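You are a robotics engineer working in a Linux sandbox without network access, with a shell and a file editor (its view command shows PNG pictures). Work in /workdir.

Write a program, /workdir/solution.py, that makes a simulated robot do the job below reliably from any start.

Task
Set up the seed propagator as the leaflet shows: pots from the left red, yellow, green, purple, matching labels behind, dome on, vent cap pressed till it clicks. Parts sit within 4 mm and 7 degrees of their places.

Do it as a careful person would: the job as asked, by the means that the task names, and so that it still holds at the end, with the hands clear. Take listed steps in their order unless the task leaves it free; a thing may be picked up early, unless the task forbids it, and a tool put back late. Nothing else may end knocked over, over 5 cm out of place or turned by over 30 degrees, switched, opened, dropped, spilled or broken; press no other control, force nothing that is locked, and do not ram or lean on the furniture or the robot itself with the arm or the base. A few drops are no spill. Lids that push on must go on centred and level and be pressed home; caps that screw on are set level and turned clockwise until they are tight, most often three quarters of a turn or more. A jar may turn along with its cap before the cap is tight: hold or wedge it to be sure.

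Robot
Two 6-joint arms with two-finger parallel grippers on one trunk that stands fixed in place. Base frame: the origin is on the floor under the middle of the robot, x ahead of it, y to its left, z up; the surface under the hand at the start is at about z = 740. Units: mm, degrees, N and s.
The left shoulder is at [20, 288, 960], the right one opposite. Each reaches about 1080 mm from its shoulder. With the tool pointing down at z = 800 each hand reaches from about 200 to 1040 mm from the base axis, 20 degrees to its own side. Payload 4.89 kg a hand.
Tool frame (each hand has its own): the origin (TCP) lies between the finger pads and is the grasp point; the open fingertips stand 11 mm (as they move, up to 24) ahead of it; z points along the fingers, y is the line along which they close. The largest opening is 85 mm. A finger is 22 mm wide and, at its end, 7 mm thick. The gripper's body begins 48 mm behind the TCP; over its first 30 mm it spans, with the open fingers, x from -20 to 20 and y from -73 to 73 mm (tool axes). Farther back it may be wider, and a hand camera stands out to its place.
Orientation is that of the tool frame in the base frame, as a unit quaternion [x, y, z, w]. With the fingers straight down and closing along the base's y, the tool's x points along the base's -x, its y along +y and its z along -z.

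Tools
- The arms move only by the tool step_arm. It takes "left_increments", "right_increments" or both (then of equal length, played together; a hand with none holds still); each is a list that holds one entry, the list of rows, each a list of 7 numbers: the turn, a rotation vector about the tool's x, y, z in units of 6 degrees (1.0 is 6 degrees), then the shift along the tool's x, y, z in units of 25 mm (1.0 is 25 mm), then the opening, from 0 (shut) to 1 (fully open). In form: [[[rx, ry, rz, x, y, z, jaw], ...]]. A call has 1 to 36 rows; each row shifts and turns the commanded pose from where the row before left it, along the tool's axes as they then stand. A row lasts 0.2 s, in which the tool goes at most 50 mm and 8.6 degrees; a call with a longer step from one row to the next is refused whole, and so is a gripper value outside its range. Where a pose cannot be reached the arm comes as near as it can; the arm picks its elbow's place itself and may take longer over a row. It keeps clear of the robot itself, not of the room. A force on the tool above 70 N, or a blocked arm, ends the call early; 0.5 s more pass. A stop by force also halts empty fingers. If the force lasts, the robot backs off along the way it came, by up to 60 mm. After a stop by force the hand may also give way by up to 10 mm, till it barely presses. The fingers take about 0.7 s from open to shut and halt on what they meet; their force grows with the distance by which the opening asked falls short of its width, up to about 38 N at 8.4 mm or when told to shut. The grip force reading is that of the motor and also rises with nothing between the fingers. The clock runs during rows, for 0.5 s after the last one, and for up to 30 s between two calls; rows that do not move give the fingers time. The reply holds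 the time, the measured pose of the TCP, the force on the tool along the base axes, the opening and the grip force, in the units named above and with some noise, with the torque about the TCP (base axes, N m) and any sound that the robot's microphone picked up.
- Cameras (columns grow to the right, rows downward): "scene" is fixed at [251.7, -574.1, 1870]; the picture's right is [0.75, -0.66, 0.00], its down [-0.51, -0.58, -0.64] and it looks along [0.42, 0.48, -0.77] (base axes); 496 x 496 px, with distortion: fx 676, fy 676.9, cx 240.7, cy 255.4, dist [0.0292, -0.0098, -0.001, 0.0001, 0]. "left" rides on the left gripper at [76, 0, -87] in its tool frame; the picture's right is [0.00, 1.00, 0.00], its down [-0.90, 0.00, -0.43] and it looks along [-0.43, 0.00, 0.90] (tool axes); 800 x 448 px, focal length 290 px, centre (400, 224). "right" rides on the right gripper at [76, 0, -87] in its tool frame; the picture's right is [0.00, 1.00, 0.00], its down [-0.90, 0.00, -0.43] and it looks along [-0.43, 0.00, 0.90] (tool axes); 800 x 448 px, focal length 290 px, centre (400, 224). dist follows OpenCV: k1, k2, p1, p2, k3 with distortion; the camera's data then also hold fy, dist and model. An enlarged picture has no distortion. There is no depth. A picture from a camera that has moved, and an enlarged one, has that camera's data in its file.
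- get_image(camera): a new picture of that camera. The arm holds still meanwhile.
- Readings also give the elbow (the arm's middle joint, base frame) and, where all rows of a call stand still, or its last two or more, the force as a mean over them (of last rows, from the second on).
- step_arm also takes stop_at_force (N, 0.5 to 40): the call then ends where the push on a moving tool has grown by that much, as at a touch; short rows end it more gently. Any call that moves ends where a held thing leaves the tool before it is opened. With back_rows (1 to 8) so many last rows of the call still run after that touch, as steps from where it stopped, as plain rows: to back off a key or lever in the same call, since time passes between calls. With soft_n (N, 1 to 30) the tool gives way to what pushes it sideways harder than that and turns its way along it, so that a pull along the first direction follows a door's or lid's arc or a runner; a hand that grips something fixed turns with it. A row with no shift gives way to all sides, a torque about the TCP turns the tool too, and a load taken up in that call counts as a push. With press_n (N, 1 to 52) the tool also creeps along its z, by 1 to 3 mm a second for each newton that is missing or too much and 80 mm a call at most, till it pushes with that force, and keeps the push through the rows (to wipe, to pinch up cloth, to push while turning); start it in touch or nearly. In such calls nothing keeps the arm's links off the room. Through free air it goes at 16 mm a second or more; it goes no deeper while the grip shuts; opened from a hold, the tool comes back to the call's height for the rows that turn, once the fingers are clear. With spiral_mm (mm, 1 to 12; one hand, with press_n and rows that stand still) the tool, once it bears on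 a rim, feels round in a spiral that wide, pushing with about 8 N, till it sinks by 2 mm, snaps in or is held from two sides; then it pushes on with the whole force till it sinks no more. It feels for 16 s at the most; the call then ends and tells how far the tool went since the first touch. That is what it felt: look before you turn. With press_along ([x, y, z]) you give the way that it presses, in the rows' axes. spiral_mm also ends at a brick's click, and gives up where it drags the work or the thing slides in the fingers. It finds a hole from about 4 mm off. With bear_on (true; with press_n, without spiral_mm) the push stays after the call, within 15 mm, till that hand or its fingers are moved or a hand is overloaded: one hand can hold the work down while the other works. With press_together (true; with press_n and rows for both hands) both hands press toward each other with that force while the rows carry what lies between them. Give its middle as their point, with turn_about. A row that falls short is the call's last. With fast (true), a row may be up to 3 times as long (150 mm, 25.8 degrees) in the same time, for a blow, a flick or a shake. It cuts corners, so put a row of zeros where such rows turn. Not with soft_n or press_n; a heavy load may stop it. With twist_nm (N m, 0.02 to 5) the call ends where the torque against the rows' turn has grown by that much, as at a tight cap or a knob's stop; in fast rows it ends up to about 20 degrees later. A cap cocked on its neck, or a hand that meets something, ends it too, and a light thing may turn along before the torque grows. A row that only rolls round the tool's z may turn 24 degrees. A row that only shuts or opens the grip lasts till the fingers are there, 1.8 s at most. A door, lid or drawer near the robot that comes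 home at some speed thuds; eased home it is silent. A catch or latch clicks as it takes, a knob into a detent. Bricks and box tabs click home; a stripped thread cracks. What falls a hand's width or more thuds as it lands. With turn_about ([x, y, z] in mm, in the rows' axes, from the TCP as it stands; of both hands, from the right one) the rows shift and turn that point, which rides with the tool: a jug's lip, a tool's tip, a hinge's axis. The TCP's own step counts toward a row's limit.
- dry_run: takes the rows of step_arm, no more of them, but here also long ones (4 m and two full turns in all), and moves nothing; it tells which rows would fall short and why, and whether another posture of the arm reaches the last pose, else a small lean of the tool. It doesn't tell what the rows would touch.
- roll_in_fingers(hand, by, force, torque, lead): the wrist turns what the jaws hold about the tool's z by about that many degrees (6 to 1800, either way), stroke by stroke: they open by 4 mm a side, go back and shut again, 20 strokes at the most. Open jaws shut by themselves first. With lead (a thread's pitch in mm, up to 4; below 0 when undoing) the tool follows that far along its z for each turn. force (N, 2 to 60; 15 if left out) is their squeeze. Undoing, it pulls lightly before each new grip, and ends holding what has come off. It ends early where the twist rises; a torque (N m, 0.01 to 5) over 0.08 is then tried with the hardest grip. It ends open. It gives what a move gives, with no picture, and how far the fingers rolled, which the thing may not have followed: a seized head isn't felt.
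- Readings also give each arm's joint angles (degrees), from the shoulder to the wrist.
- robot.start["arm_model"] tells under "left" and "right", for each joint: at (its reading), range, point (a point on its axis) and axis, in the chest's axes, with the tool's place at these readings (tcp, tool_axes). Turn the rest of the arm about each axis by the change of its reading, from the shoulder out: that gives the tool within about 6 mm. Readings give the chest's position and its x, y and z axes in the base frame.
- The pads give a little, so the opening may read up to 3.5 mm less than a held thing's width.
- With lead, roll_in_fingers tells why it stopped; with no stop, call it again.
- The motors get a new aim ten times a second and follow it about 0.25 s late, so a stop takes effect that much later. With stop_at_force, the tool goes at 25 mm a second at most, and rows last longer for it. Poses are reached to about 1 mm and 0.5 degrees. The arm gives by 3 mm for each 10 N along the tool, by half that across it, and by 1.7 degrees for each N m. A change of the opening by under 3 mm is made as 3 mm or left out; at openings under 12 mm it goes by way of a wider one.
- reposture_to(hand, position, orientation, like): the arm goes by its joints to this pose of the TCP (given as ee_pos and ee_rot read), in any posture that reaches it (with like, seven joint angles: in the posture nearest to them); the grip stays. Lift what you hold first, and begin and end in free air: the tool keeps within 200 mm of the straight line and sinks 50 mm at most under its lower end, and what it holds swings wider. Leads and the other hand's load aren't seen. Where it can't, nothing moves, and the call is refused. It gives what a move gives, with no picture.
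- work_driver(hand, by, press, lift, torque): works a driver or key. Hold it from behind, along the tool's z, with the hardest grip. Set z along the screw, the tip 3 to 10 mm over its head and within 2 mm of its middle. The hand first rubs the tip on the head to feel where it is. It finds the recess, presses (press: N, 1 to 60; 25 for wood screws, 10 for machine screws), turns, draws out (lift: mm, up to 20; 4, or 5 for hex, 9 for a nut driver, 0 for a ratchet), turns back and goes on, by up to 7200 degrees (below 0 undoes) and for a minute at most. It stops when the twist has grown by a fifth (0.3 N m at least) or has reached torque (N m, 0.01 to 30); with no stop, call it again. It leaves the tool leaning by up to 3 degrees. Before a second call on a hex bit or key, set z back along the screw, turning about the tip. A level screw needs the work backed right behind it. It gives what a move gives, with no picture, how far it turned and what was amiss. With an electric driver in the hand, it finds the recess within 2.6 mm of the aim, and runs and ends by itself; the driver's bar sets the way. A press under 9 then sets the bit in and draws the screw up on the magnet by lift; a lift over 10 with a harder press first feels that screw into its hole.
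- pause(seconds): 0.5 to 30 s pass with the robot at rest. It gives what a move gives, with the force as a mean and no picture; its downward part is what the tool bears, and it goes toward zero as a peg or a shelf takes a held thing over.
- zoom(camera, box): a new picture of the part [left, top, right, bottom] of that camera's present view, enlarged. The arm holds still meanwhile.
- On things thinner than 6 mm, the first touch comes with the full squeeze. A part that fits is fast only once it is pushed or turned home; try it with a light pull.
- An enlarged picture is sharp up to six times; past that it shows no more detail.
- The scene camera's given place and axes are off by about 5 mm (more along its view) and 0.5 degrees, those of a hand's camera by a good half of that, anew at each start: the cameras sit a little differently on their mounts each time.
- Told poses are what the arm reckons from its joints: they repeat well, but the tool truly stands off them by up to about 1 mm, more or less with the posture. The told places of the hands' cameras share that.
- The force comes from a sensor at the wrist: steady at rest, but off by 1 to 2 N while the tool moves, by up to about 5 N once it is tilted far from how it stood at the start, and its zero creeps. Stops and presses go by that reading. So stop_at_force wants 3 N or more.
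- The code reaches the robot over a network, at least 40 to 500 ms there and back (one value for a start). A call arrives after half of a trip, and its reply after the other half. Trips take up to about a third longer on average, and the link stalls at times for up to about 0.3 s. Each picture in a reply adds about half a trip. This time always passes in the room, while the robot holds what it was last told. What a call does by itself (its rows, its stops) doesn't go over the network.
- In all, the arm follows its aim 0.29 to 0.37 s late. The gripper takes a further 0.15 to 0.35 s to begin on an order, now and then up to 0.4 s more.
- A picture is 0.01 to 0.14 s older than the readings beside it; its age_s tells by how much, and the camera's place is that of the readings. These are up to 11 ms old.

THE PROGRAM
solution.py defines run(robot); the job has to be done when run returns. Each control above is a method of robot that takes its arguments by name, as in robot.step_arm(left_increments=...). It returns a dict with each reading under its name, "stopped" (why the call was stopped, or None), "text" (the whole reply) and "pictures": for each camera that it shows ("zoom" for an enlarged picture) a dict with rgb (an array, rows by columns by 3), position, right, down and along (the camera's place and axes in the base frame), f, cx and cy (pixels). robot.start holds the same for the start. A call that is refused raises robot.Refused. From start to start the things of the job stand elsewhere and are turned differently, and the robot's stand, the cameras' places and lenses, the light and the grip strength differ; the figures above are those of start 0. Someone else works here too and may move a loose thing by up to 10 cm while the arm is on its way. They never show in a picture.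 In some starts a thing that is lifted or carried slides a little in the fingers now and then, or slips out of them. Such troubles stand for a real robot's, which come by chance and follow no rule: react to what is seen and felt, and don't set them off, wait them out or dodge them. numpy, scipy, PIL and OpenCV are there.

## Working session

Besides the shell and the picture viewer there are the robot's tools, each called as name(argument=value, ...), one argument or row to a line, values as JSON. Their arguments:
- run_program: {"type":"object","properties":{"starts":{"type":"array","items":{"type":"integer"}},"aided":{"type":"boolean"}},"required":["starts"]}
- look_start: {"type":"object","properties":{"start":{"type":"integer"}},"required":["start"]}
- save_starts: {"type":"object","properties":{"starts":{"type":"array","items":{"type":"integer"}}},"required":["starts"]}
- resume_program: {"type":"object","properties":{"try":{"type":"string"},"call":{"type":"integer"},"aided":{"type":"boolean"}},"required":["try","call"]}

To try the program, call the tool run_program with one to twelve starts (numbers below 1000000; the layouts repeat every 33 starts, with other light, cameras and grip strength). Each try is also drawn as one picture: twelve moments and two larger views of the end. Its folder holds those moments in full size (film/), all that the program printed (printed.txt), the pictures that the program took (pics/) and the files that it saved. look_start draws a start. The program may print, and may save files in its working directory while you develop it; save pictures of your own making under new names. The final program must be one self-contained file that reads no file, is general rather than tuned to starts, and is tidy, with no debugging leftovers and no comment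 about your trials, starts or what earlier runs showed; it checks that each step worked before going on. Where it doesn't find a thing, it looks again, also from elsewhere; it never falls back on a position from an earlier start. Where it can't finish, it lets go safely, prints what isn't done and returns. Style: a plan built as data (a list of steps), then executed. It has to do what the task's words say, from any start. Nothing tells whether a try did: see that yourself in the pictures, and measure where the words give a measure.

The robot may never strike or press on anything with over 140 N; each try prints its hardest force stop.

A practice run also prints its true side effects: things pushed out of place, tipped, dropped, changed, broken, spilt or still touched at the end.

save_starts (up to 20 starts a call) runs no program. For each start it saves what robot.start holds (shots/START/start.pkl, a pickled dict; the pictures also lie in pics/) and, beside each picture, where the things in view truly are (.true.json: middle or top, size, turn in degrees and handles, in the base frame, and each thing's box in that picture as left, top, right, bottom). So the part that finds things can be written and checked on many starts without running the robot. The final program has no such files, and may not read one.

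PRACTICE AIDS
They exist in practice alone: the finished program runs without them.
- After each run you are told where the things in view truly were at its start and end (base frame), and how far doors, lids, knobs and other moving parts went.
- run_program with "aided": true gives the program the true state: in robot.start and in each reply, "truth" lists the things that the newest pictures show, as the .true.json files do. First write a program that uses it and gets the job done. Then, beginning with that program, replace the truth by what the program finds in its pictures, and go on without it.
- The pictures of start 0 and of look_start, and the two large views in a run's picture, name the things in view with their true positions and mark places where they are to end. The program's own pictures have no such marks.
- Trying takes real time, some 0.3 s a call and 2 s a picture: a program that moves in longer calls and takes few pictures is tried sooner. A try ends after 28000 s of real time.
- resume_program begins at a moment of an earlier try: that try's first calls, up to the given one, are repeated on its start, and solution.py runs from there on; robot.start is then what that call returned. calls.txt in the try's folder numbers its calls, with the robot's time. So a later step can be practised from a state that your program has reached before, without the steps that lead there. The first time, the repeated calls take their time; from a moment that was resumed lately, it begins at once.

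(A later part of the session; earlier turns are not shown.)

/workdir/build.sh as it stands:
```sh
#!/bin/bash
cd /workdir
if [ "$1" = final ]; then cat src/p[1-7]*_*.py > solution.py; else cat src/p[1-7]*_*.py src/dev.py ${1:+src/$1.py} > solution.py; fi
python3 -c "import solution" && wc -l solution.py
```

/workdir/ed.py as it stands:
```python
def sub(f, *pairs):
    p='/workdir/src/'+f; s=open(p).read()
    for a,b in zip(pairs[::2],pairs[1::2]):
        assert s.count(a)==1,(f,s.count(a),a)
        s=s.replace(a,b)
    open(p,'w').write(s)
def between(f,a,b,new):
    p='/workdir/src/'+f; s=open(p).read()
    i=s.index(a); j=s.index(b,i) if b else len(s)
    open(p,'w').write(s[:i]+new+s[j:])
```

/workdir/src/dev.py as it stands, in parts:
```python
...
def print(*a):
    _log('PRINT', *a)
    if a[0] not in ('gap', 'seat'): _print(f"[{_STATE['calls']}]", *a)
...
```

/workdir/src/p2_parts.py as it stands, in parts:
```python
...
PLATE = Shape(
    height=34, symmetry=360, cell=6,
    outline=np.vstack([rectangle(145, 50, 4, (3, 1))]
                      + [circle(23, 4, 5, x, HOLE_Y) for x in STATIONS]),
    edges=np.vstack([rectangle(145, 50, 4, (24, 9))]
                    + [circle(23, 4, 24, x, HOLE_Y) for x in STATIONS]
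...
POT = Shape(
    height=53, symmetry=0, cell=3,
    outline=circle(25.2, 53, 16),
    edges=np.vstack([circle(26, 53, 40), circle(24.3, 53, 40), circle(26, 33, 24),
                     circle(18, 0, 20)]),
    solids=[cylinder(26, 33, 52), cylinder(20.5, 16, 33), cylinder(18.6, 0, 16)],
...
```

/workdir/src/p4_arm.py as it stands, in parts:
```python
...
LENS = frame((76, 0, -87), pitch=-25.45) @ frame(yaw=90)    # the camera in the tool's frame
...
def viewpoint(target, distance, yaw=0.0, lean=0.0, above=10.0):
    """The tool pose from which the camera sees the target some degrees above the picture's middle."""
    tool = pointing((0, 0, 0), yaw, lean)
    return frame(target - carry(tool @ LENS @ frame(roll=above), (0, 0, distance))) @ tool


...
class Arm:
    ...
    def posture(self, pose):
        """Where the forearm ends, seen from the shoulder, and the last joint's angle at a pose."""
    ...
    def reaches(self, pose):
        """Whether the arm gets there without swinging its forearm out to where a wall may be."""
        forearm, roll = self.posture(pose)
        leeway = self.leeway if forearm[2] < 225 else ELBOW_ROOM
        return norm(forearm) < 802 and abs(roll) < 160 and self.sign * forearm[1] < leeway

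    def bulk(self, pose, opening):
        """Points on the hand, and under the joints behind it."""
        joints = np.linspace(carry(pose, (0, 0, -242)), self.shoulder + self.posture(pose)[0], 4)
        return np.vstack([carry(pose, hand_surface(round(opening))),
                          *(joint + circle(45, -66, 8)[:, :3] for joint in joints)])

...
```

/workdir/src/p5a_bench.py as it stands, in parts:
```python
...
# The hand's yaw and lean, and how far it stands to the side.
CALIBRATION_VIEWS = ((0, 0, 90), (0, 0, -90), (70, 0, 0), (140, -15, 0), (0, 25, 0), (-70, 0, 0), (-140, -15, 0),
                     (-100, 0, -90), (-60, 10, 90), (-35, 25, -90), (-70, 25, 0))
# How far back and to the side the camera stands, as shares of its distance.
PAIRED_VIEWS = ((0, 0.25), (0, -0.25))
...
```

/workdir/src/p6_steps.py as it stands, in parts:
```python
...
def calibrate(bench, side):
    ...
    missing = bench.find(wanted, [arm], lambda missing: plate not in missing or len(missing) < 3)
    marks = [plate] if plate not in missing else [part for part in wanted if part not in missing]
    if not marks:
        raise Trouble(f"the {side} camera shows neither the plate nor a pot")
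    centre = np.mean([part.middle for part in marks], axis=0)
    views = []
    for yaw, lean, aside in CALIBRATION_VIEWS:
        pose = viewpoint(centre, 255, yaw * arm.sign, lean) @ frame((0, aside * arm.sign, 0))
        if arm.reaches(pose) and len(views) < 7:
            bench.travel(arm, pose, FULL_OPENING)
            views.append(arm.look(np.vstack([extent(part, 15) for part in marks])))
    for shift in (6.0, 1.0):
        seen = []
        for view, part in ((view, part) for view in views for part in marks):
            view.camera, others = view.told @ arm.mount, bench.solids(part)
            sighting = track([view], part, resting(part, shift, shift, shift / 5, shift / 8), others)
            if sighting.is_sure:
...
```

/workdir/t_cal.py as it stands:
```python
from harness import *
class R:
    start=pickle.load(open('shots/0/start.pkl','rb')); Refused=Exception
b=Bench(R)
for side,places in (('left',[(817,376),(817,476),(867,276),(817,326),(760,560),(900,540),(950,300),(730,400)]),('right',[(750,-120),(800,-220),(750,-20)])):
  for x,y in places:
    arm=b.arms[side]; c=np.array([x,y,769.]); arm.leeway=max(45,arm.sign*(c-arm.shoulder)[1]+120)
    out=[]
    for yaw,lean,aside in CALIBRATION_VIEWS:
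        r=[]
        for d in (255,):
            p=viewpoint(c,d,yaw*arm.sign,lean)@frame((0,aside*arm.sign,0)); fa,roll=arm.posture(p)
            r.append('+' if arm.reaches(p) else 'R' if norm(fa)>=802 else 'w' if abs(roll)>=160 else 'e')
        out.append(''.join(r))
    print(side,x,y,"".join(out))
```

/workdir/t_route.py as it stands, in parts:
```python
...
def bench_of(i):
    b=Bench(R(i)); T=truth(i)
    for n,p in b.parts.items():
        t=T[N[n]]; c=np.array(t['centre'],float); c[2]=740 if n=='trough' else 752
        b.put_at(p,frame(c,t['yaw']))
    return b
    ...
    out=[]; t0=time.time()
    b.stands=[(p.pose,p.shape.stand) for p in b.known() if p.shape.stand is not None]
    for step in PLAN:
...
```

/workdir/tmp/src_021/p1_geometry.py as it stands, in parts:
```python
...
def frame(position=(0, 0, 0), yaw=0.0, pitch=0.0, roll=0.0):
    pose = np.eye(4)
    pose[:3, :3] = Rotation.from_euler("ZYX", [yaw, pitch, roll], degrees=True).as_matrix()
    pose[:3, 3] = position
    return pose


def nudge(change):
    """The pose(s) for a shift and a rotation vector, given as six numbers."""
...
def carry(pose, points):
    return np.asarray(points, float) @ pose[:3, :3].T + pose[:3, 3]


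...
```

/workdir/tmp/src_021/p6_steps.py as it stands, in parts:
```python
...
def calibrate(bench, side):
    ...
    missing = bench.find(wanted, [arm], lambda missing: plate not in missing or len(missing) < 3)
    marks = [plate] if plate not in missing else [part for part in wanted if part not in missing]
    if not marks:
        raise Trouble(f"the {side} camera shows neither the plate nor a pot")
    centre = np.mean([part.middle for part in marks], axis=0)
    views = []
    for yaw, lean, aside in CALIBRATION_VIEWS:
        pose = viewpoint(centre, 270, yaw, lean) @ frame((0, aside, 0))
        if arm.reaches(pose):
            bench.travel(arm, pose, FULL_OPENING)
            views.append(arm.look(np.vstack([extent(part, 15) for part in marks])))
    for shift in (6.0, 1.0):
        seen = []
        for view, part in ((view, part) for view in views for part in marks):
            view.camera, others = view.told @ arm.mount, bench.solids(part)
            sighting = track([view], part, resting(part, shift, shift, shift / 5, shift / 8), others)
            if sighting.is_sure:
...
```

```bash
cd /workdir && cat > t_cal3.py <<'EOF'
from t_route import *
import itertools
places={'left':[(817,326),(817,476),(817,376),(867,276),(815,272),(736,362),(759,316),(867,326),(817,426)],'right':[(746,-172),(748,-20),(742,-117),(796,-222),(802,-170),(745,-65)]}
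b=bench_of(0)
def ok(side,x,y,v):
    arm=b.arms[side]; c=np.array([x,y,769.]); arm.leeway=max(45,arm.sign*(c-arm.shoulder)[1]+120)
    yaw,lean,aside=v
    p=viewpoint(c,255,yaw*arm.sign,lean)@frame((0,aside*arm.sign,0)); return arm.reaches(p)
for aside in (-90,0,90):
  print('aside',aside)
  print('yaw   '+' '.join(f'{y:5d}' for y in range(-160,161,20)))
  for lean in (-25,-15,0,15,25,35):
    print(f'{lean:4d}  '+' '.join(f"{sum(ok('left',x,y,(yaw,lean,aside)) for x,y in places['left']):3d}/{sum(ok('right',x,y,(yaw,lean,aside)) for x,y in places['right'])}" for yaw in range(-160,161,20)))
EOF
python3 t_cal3.py
```

```text
aside -90
yaw    -160  -140  -120  -100   -80   -60   -40   -20     0    20    40    60    80   100   120   140   160
 -25    0/6   9/6   9/6   9/6   9/6   8/4   5/0   2/0   1/0   0/0   0/0   0/3   0/5   0/3   0/3   0/3   0/2
 -15    0/6   9/6   9/6   9/6   9/6   9/6   8/5   7/3   4/1   2/1   1/2   0/4   0/6   0/5   0/5   0/5   0/1
   0    0/5   1/6   2/6   7/6   9/6   9/6   9/6   9/6   9/6   9/6   7/6   7/5   7/6   1/6   1/6   0/6   0/1
  15    0/3   0/5   0/5   0/6   0/6   2/6   9/6   9/6   9/6   9/6   9/6   9/5   7/3   6/2   4/2   1/2   0/0
  25    0/3   0/3   0/3   0/3   0/5   0/6   2/6   9/6   9/6   9/6   9/6   9/5   7/3   4/0   2/0   1/0   0/0
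  35    0/0   0/3   0/2   0/2   0/3   0/5   0/6   9/6   9/6   9/6   9/6   9/5   7/1   2/0   0/0   0/0   0/0
aside 0
yaw    -160  -140  -120  -100   -80   -60   -40   -20     0    20    40    60    80   100   120   140   160
 -25    4/6   9/6   9/6   9/6   8/4   6/1   2/0   1/0   0/0   0/1   0/5   0/5   0/3   0/3   0/5   0/6   2/0
 -15    3/6   9/6   9/6   9/6   9/6   7/5   7/3   6/3   4/4   1/6   0/6   0/6   0/6   0/6   0/6   0/6   2/0
   0    2/6   9/6   9/6   9/6   9/6   9/6   9/6   9/6   7/6   7/6   7/6   7/6   7/6   7/6   7/6   7/5   5/0
  15    0/6   1/6   0/6   0/6   0/6   0/6   2/6   2/6   8/6   9/6   9/6   9/6   9/6   9/6   8/5   7/4   4/0
  25    0/2   0/6   0/5   0/5   0/5   0/5   0/6   2/6   9/6   9/6   9/6   9/6   9/6   8/5   6/1   2/0   0/0
  35    0/0   0/2   0/3   0/3   0/3   0/3   0/5   0/6   9/6   9/6   9/6   9/6   9/5   7/2   3/0   1/0   0/0
aside 90
yaw    -160  -140  -120  -100   -80   -60   -40   -20     0    20    40    60    80   100   120   140   160
 -25    7/6   9/6   9/5   7/3   4/0   1/0   1/0   0/0   0/0   0/4   0/3   0/3   0/3   0/5   0/6   2/4   4/0
 -15    7/6   9/6   9/5   7/3   6/2   2/1   1/1   0/3   0/6   0/5   0/5   0/5   0/5   0/6   2/6   7/4   4/0
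   0    6/6   8/6   7/5   7/6   4/6   1/6   1/6   0/6   0/6   0/6   0/6   2/6   4/6   9/6   9/6   9/4   3/0
  15    1/2   2/2   0/4   0/6   0/6   0/5   0/5   0/5   0/6   2/6   7/6   9/6   9/6   9/6   9/6   9/3   2/0
  25    0/0   0/0   0/3   0/5   0/3   0/3   0/3   0/5   0/6   3/6   9/6   9/6   9/6   9/6   9/5   6/0   0/0
  35    0/0   0/0   0/2   0/3   0/2   0/2   0/3   0/5   0/6   7/6   9/6   9/6   9/6   9/5   7/1   2/0   0/0
```

```bash
cd /workdir && cat >> t_cal3.py <<'EOF'
cands=[(yaw,lean,aside) for aside in (-90,0,90) for lean in (-25,-15,0,15,25) for yaw in range(-140,141,20)
       if all(ok(s,x,y,(yaw,lean,aside)) for s in places for x,y in places[s])]
print(len(cands))
def info(v,side):
    sign=1 if side=='left' else -1
    c=np.array([817,376*sign,769.]); 
    marks=[(PLATE,frame((817,376,752),-90))] if side=='left' else [(POT,frame((817,-376+d,752))) for d in (-105,-35,35,105)]
    cam=viewpoint(c,255,v[0]*sign,v[1])@frame((0,v[2]*sign,0))@LENS
    def res(m,ps,n):
        out=[]
        for (sh,pose),p in zip(marks,ps.reshape(-1,6)):
            pts=carry(pose@nudge(p),sh.edges[::4,:3]); loc=carry(inv(cam@nudge(m)@nudge(n)),pts)
            out.append((800*loc[:,:2]/loc[:,2:]).ravel())
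        return np.concatenate(out)
    k=6+6*len(marks)+6; f=lambda x:res(x[:6],x[6:-6],x[-6:]); e=f(np.zeros(k))
    J=np.array([(f(1e-3*u)-e)/1e-3 for u in np.eye(k)]).T/1.0
    H=J.T@J*0.5; H[-6:,-6:]+=np.diag(1/np.array([.3,.3,.3,.05,.05,.05])**2)
    return H[:-6,:-6]-H[:-6,-6:]@inv(H[-6:,-6:])@H[-6:,:-6]
def prior(side):
    n=1 if side=='left' else 4
    return np.diag(1/np.r_[5,5,8,.6,.6,.6,np.tile([10,10,10,1.5 if n==1 else .3,1.5 if n==1 else .3,5],n)]**2)
allv=list(set(cands)|set(CALIBRATION_VIEWS))
I={(v,s):info(v,s) for v in allv for s in places}
def score(vs):
    out=[]
    for s in places:
        C=inv(prior(s)+sum(I[v,s] for v in vs))[:6,:6]
        G=np.hstack([np.eye(3),np.radians(1)*np.array([[0,160,0],[-160,0,0],[0,0,0]])])
        out.append(np.sqrt(np.diag(G@C@G.T)))
    return np.array(out)
print('old7',score(CALIBRATION_VIEWS[:7]).round(2).tolist())
print('old4',score([CALIBRATION_VIEWS[i] for i in (1,4,5,6)]).round(2).tolist())
for n in (6,7):
    vs=cands[:n]
    for it in range(4):
        for i in range(n):
            vs[i]=min((c for c in cands if c not in vs[:i]+vs[i+1:]),key=lambda c:(score(vs[:i]+[c]+vs[i+1:])**2).sum())
    print(n,sorted(vs),score(vs).round(2).tolist())
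EOF
python3 t_cal3.py | tail -5
```

```text
60
old7 [[0.17, 0.36, 0.76], [0.14, 0.32, 0.71]]
old4 [[0.31, 0.62, 1.18], [0.26, 0.53, 1.04]]
6 [(-140, -25, 90), (-80, -25, -90), (-20, 25, -90), (0, 25, 0), (100, 0, 90), (100, 25, 90)] [[0.16, 0.29, 0.45], [0.15, 0.26, 0.42]]
7 [(-140, -25, 90), (-80, -25, -90), (-60, -15, -90), (-20, 25, -90), (0, 25, 0), (100, 25, 90), (120, 0, 90)] [[0.15, 0.27, 0.42], [0.14, 0.24, 0.4]]
```

```bash
cd /workdir && cat > t_cal4.py <<'EOF'
from t_route import *
b=bench_of(3)
NEW=[(0,25,0),(-20,25,-90),(-60,-15,-90),(-80,-25,-90),(-140,-25,90),(120,0,90),(100,25,90),(-60,0,0),(-140,-15,0),(60,15,0)]
for side,c in (('left',(817,376,769.)),('right',(746,-120,779.))):
  arm=b.arms[side]; c=np.array(c)
  for name,vs in (('old',CALIBRATION_VIEWS[:7]),('new',NEW)):
    for v in vs:
        p=viewpoint(c,255,v[0]*arm.sign,v[1])@frame((0,v[2]*arm.sign,0)); q=arm.bulk(p,85)
        cam=(p@LENS)[:3,3]-c
        print(side,name,v,'zmin',q[:,2].min().round(),'x',q[:,0].max().round(),'y',(q[:,1].min()-c[1]).round(),(q[:,1].max()-c[1]).round(),'elev',np.degrees(np.arcsin(cam[2]/norm(cam))).round(), 'roll',arm.posture(p)[1].round())
EOF
python3 t_cal4.py; grep -h mount runs/022_start10[0-5]/log.txt | cut -c1-150
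```

```text
left old (0, 0, 90) zmin 917.0 x 875.0 y 16.0 242.0 elev 65.0 roll -13.0
left old (0, 0, -90) zmin 917.0 x 875.0 y -164.0 89.0 elev 65.0 roll 0.0
left old (70, 0, 0) zmin 917.0 x 896.0 y -95.0 173.0 elev 75.0 roll 63.0
left old (140, -15, 0) zmin 907.0 x 856.0 y -39.0 223.0 elev 90.0 roll 127.0
left old (0, 25, 0) zmin 902.0 x 772.0 y -74.0 164.0 elev 50.0 roll -8.0
left old (-70, 0, 0) zmin 917.0 x 896.0 y -65.0 160.0 elev 75.0 roll -76.0
left old (-140, -15, 0) zmin 907.0 x 856.0 y -117.0 105.0 elev 90.0 roll -143.0
left new (0, 25, 0) zmin 902.0 x 772.0 y -74.0 164.0 elev 50.0 roll -8.0
left new (-20, 25, -90) zmin 902.0 x 760.0 y -135.0 139.0 elev 46.0 roll -24.0
left new (-60, -15, -90) zmin 907.0 x 849.0 y -187.0 44.0 elev 71.0 roll -55.0
left new (-80, -25, -90) zmin 895.0 x 823.0 y -235.0 2.0 elev 68.0 roll -70.0
left new (-140, -25, 90) zmin 895.0 x 880.0 y -228.0 8.0 elev 68.0 roll -135.0
left new (120, 0, 90) zmin 917.0 x 810.0 y -138.0 133.0 elev 65.0 roll 116.0
left new (100, 25, 90) zmin 902.0 x 821.0 y -220.0 15.0 elev 46.0 roll 109.0
left new (-60, 0, 0) zmin 917.0 x 895.0 y -65.0 160.0 elev 75.0 roll -66.0
left new (-140, -15, 0) zmin 907.0 x 856.0 y -117.0 105.0 elev 90.0 roll -143.0
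left new (60, 15, 0) zmin 911.0 x 870.0 y -153.0 95.0 elev 60.0 roll 59.0
right old (0, 0, 90) zmin 927.0 x 804.0 y -279.0 -16.0 elev 65.0 roll -6.0
right old (0, 0, -90) zmin 927.0 x 804.0 y -115.0 164.0 elev 65.0 roll -20.0
right old (70, 0, 0) zmin 927.0 x 825.0 y -205.0 95.0 elev 75.0 roll -83.0
right old (140, -15, 0) zmin 917.0 x 785.0 y -264.0 39.0 elev 90.0 roll -150.0
right old (0, 25, 0) zmin 912.0 x 701.0 y -200.0 74.0 elev 50.0 roll -15.0
right old (-70, 0, 0) zmin 927.0 x 825.0 y -191.0 65.0 elev 75.0 roll 56.0
right old (-140, -15, 0) zmin 917.0 x 785.0 y -134.0 117.0 elev 90.0 roll 120.0
right new (0, 25, 0) zmin 912.0 x 701.0 y -200.0 74.0 elev 50.0 roll -15.0
right new (-20, 25, -90) zmin 912.0 x 689.0 y -173.0 135.0 elev 46.0 roll -0.0
right new (-60, -15, -90) zmin 917.0 x 778.0 y -66.0 187.0 elev 71.0 roll 35.0
right new (-80, -25, -90) zmin 905.0 x 752.0 y -19.0 235.0 elev 68.0 roll 49.0
right new (-140, -25, 90) zmin 905.0 x 809.0 y -27.0 228.0 elev 68.0 roll 114.0
right new (120, 0, 90) zmin 927.0 x 739.0 y -165.0 138.0 elev 65.0 roll -138.0
right new (100, 25, 90) zmin 912.0 x 750.0 y -33.0 220.0 elev 46.0 roll -130.0
right new (-60, 0, 0) zmin 927.0 x 824.0 y -192.0 65.0 elev 75.0 roll 46.0
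right new (-140, -15, 0) zmin 917.0 x 785.0 y -134.0 117.0 elev 90.0 roll 120.0
right new (60, 15, 0) zmin 921.0 x 799.0 y -122.0 153.0 elev 60.0 roll -80.0
[13] mount [-2.58  2.84 -2.14] [0.24 0.21 0.66] misfit 0.22 5 [('plate', '')]
[13] mount [-2.58  2.85 -2.15] [0.24 0.21 0.66] misfit 0.22 5 [('plate', '')]
[30] mount [-1.95 -2.26  2.11] [-0.39  0.09 -0.34] misfit 0.39 28 [('red pot', ''), ('yellow pot', ''), ('green pot', ''), ('purple pot', '')]
[30] mount [-1.95 -2.22  2.12] [-0.38  0.09 -0.34] misfit 0.39 28 [('red pot', ''), ('yellow pot', ''), ('green pot', ''), ('purple pot', '')]
[31] mount [1.5  0.82 2.16] [-0.05  0.07 -0.08] misfit 0.42 5 [('plate', '')]
[31] mount [1.51 0.81 2.18] [-0.05  0.07 -0.08] misfit 0.42 5 [('plate', '')]
[48] mount [-3.07  0.57  0.11] [ 0.11 -0.14  0.05] misfit 0.26 28 [('red pot', ''), ('yellow pot', ''), ('green pot', ''), ('purple pot', '')]
[48] mount [-3.07  0.51  0.09] [ 0.1  -0.14  0.05] misfit 0.26 28 [('red pot', ''), ('yellow pot', ''), ('green pot', ''), ('purple pot', '')]
[9] mount [-4.3   3.48  1.42] [-0.01  0.44 -0.41] misfit 0.28 3 [('plate', '')]
[9] mount [-4.36  3.5   1.31] [-0.02  0.46 -0.45] misfit 0.28 3 [('plate', '')]
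[26] mount [ 2.64  0.34 -4.82] [-0.14  0.11  0.35] misfit 0.45 28 [('red pot', ''), ('yellow pot', ''), ('green pot', ''), ('purple pot', '')]
[26] mount [ 2.64  0.3  -4.82] [-0.15  0.11  0.35] misfit 0.45 28 [('red pot', ''), ('yellow pot', ''), ('green pot', ''), ('purple pot', '')]
[9] mount [-0.68 -0.38  1.43] [ 0.08  0.05 -0.07] misfit 0.3 3 [('plate', '')]
[9] mount [-0.74 -0.35  1.33] [ 0.07  0.06 -0.1 ] misfit 0.31 3 [('plate', '')]
[26] mount [ 2.01 -0.82 -0.23] [-0.07  0.05 -0.13] misfit 0.21 28 [('red pot', ''), ('yellow pot', ''), ('green pot', ''), ('purple pot', '')]
[26] mount [ 2.02 -0.86 -0.25] [-0.08  0.05 -0.13] misfit 0.21 28 [('red pot', ''), ('yellow pot', ''), ('green pot', ''), ('purple pot', '')]
[37] mount [ 3.28 -2.81 -2.52] [ 0.24  0.35 -0.18] misfit 0.27 5 [('plate', '')]
[37] mount [ 3.3  -2.79 -2.53] [ 0.24  0.35 -0.18] misfit 0.27 5 [('plate', '')]
[54] mount [-1.9   0.21 -1.22] [ 0.04 -0.04 -0.03] misfit 0.24 28 [('red pot', ''), ('yellow pot', ''), ('green pot', ''), ('purple pot', '')]
[54] mount [-1.9   0.17 -1.23] [ 0.03 -0.04 -0.03] misfit 0.24 28 [('red pot', ''), ('yellow pot', ''), ('green pot', ''), ('purple pot', '')]
[11] mount [ 0.07  0.1  -5.18] [ 0.06 -0.19  0.01] misfit 0.36 4 [('plate', '')]
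[11] mount [ 0.05  0.12 -5.19] [ 0.07 -0.19  0.01] misfit 0.35 4 [('plate', '')]
[28] mount [ 2.19  0.9  -0.18] [-0.    0.29  0.28] misfit 0.34 28 [('red pot', ''), ('yellow pot', ''), ('green pot', ''), ('purple pot', '')]
[28] mount [ 2.2   0.87 -0.2 ] [-0.01  0.29  0.28] misfit 0.34 28 [('red pot', ''), ('yellow pot', ''), ('green pot', ''), ('purple pot', '')]
```

View /workdir/start0/pics/000_scene.png

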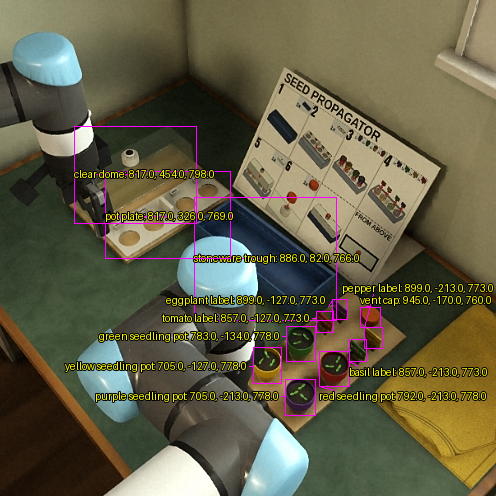

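```bash
cd /workdir && python3 - <<'EOF'
from ed import *
between('p5a_bench.py',"CALIBRATION_VIEWS = ","# How far back","""CALIBRATION_VIEWS = ((-140, -25, 90), (-80, -25, -90), (-60, 0, 0), (-20, 25, -90),
                     (0, 25, 0), (60, 15, 0), (100, 25, 90), (120, 0, 90))
""")
sub('p6_steps.py',"if arm.reaches(pose) and len(views) < 7:","if arm.reaches(pose):")
EOF
sed -i 's/b.stands=/b.fixtures=/' t_route.py; python3 t_cal.py; (python3 t_route.py $(seq 0 16) > tmp/r1.txt &  python3 t_route.py $(seq 17 32) > tmp/r2.txt; wait); cat tmp/r1.txt tmp/r2.txt
```

```text
left 817 376 ++++++++
left 817 476 ++++++++
left 867 276 ++++++++
left 817 326 ++++++++
left 760 560 ++++++++
left 900 540 ++++++++
left 950 300 ++R+++++
left 730 400 ++++++++
right 750 -120 ++++++++
right 800 -220 ++++++++
right 750 -20 ++++++++
0 [886.  82.] L10 L25 L5 L15 L25 L20 R35 R30 R25 L15 R30 12s
1 [802.  90.] L0 R25 L0 R5 R0(3) L20 R30 R15 R5 L0 R15 10s
2 [802. 240.] L0 L0(3) L0 L0 L0(3) L0 L20 L10 L10 L0 L25 13s
3 [802. 140.] L0 L10(3) L0 L0 L0(3) L15 R40 R20 R10 L0 R20 12s
4 [802. 140.] L0 L10(3) L0 L0 L0(3) L15 L40 R20 R10 L0 R20 11s
5 [802. 240.] L0 L0(3) L0 L0 L0(3) L0 L20 L10 L10 L0 L25 13s
6 [802. 140.] L0 L10(3) L0 L0 L0(3) L15 L40 R20 R10 L0 R20 11s
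7 [852.  40.] L5 R30 L5 R10 R0(3) R35 R30 R20 R10 L10 R20 9s
8 [802. 140.] L0 L10(3) L0 L0 L0(3) L10 L40 R20 R10 L0 R20 11s
9 [802. 140.] L0 L10(3) L0 L0 L0(3) L15 L40 R20 R10 L0 R20 11s
10 [852.  40.] L5 R30 L5 R10 R0(3) R35 R30 R20 R10 L10 R20 9s
11 [802. 140.] L0 L10(3) L0 L0 L0(3) L10 L35 R20 R10 L0 R20 11s
12 [802. 140.] L0 L10(3) L0 L0 L0(3) L15 L40 R20 R10 L0 R20 11s
13 [802.  40.] L0 R25 L0 R0 R0(3) R30 R20 R10 R0 L0 R5 8s
14 [802. 140.] L0 L10(3) L0 L0 L0(3) L15 R40 R20 R10 L0 R20 11s
15 [802. 240.] L0 L0(3) L0 L0 L0(3) L0 L20 L10 L10 L0 L25 13s
16 [802. 190.] L0 L0(3) L0 L0 L0(3) L5 L30 L20 L15 L0 R30 11s
17 [802. 140.] L0 L10(3) L0 L0 L0(3) L15 R40 R20 R10 L0 R20 11s
18 [802. 140.] L0 L10(3) L0 L0 L0(3) L15 L40 R20 R10 L0 R20 11s
19 [802. 140.] L0 L10(3) L0 L0 L0(3) L15 L40 R20 R10 L0 R20 12s
20 [802. 190.] L0 L5(3) L0 L0 L0(3) L5 L30 L20 L15 L0 R30 13s
21 [802. 190.] L0 L5(3) L0 L0 L0(3) L5 L30 L20 L15 L0 R30 12s
22 [883.  86.] L10 L25 L5 L10 R15(3) L20 R40 R30 R20 L15 R30 11s
23 [802.  90.] L0 R25 L0 R5 R0(3) L20 R30 R15 R5 L0 R15 11s
24 [802. 140.] L0 L10(3) L0 L0 L0(3) L15 L40 R20 R10 L0 R20 11s
25 [852.  90.] L5 L30 L0 R15 R0(3) L35 R40 R25 R15 L5 R25 10s
26 [802. 140.] L0 L15 L0 L0 L0(3) L15 L40 R20 R10 L0 R20 11s
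27 [802. 140.] L0 L10(3) L0 L0 L0(3) L15 L40 R20 R10 L0 R20 11s
28 [802. 190.] L0 L5(3) L0 L0 L0(3) L5 L30 L20 L15 L0 R30 12s
29 [802. 140.] L0 L10(3) L0 L0 L0(3) L15 L40 R20 R10 L0 R20 11s
30 [852.  90.] L5 L30 L0 R15 R0(3) L35 R40 R25 R15 L5 R25 10s
31 [802. 140.] L0 L10(3) L0 L0 L0(3) L15 L40 R20 R10 L0 R20 11s
32 [802. 140.] L0 L10(3) L0 L0 L0(3) L15 L40 R20 R10 L0 R20 10s
```

```bash
cd /workdir && ./build.sh
```

```text
1931 solution.py
```

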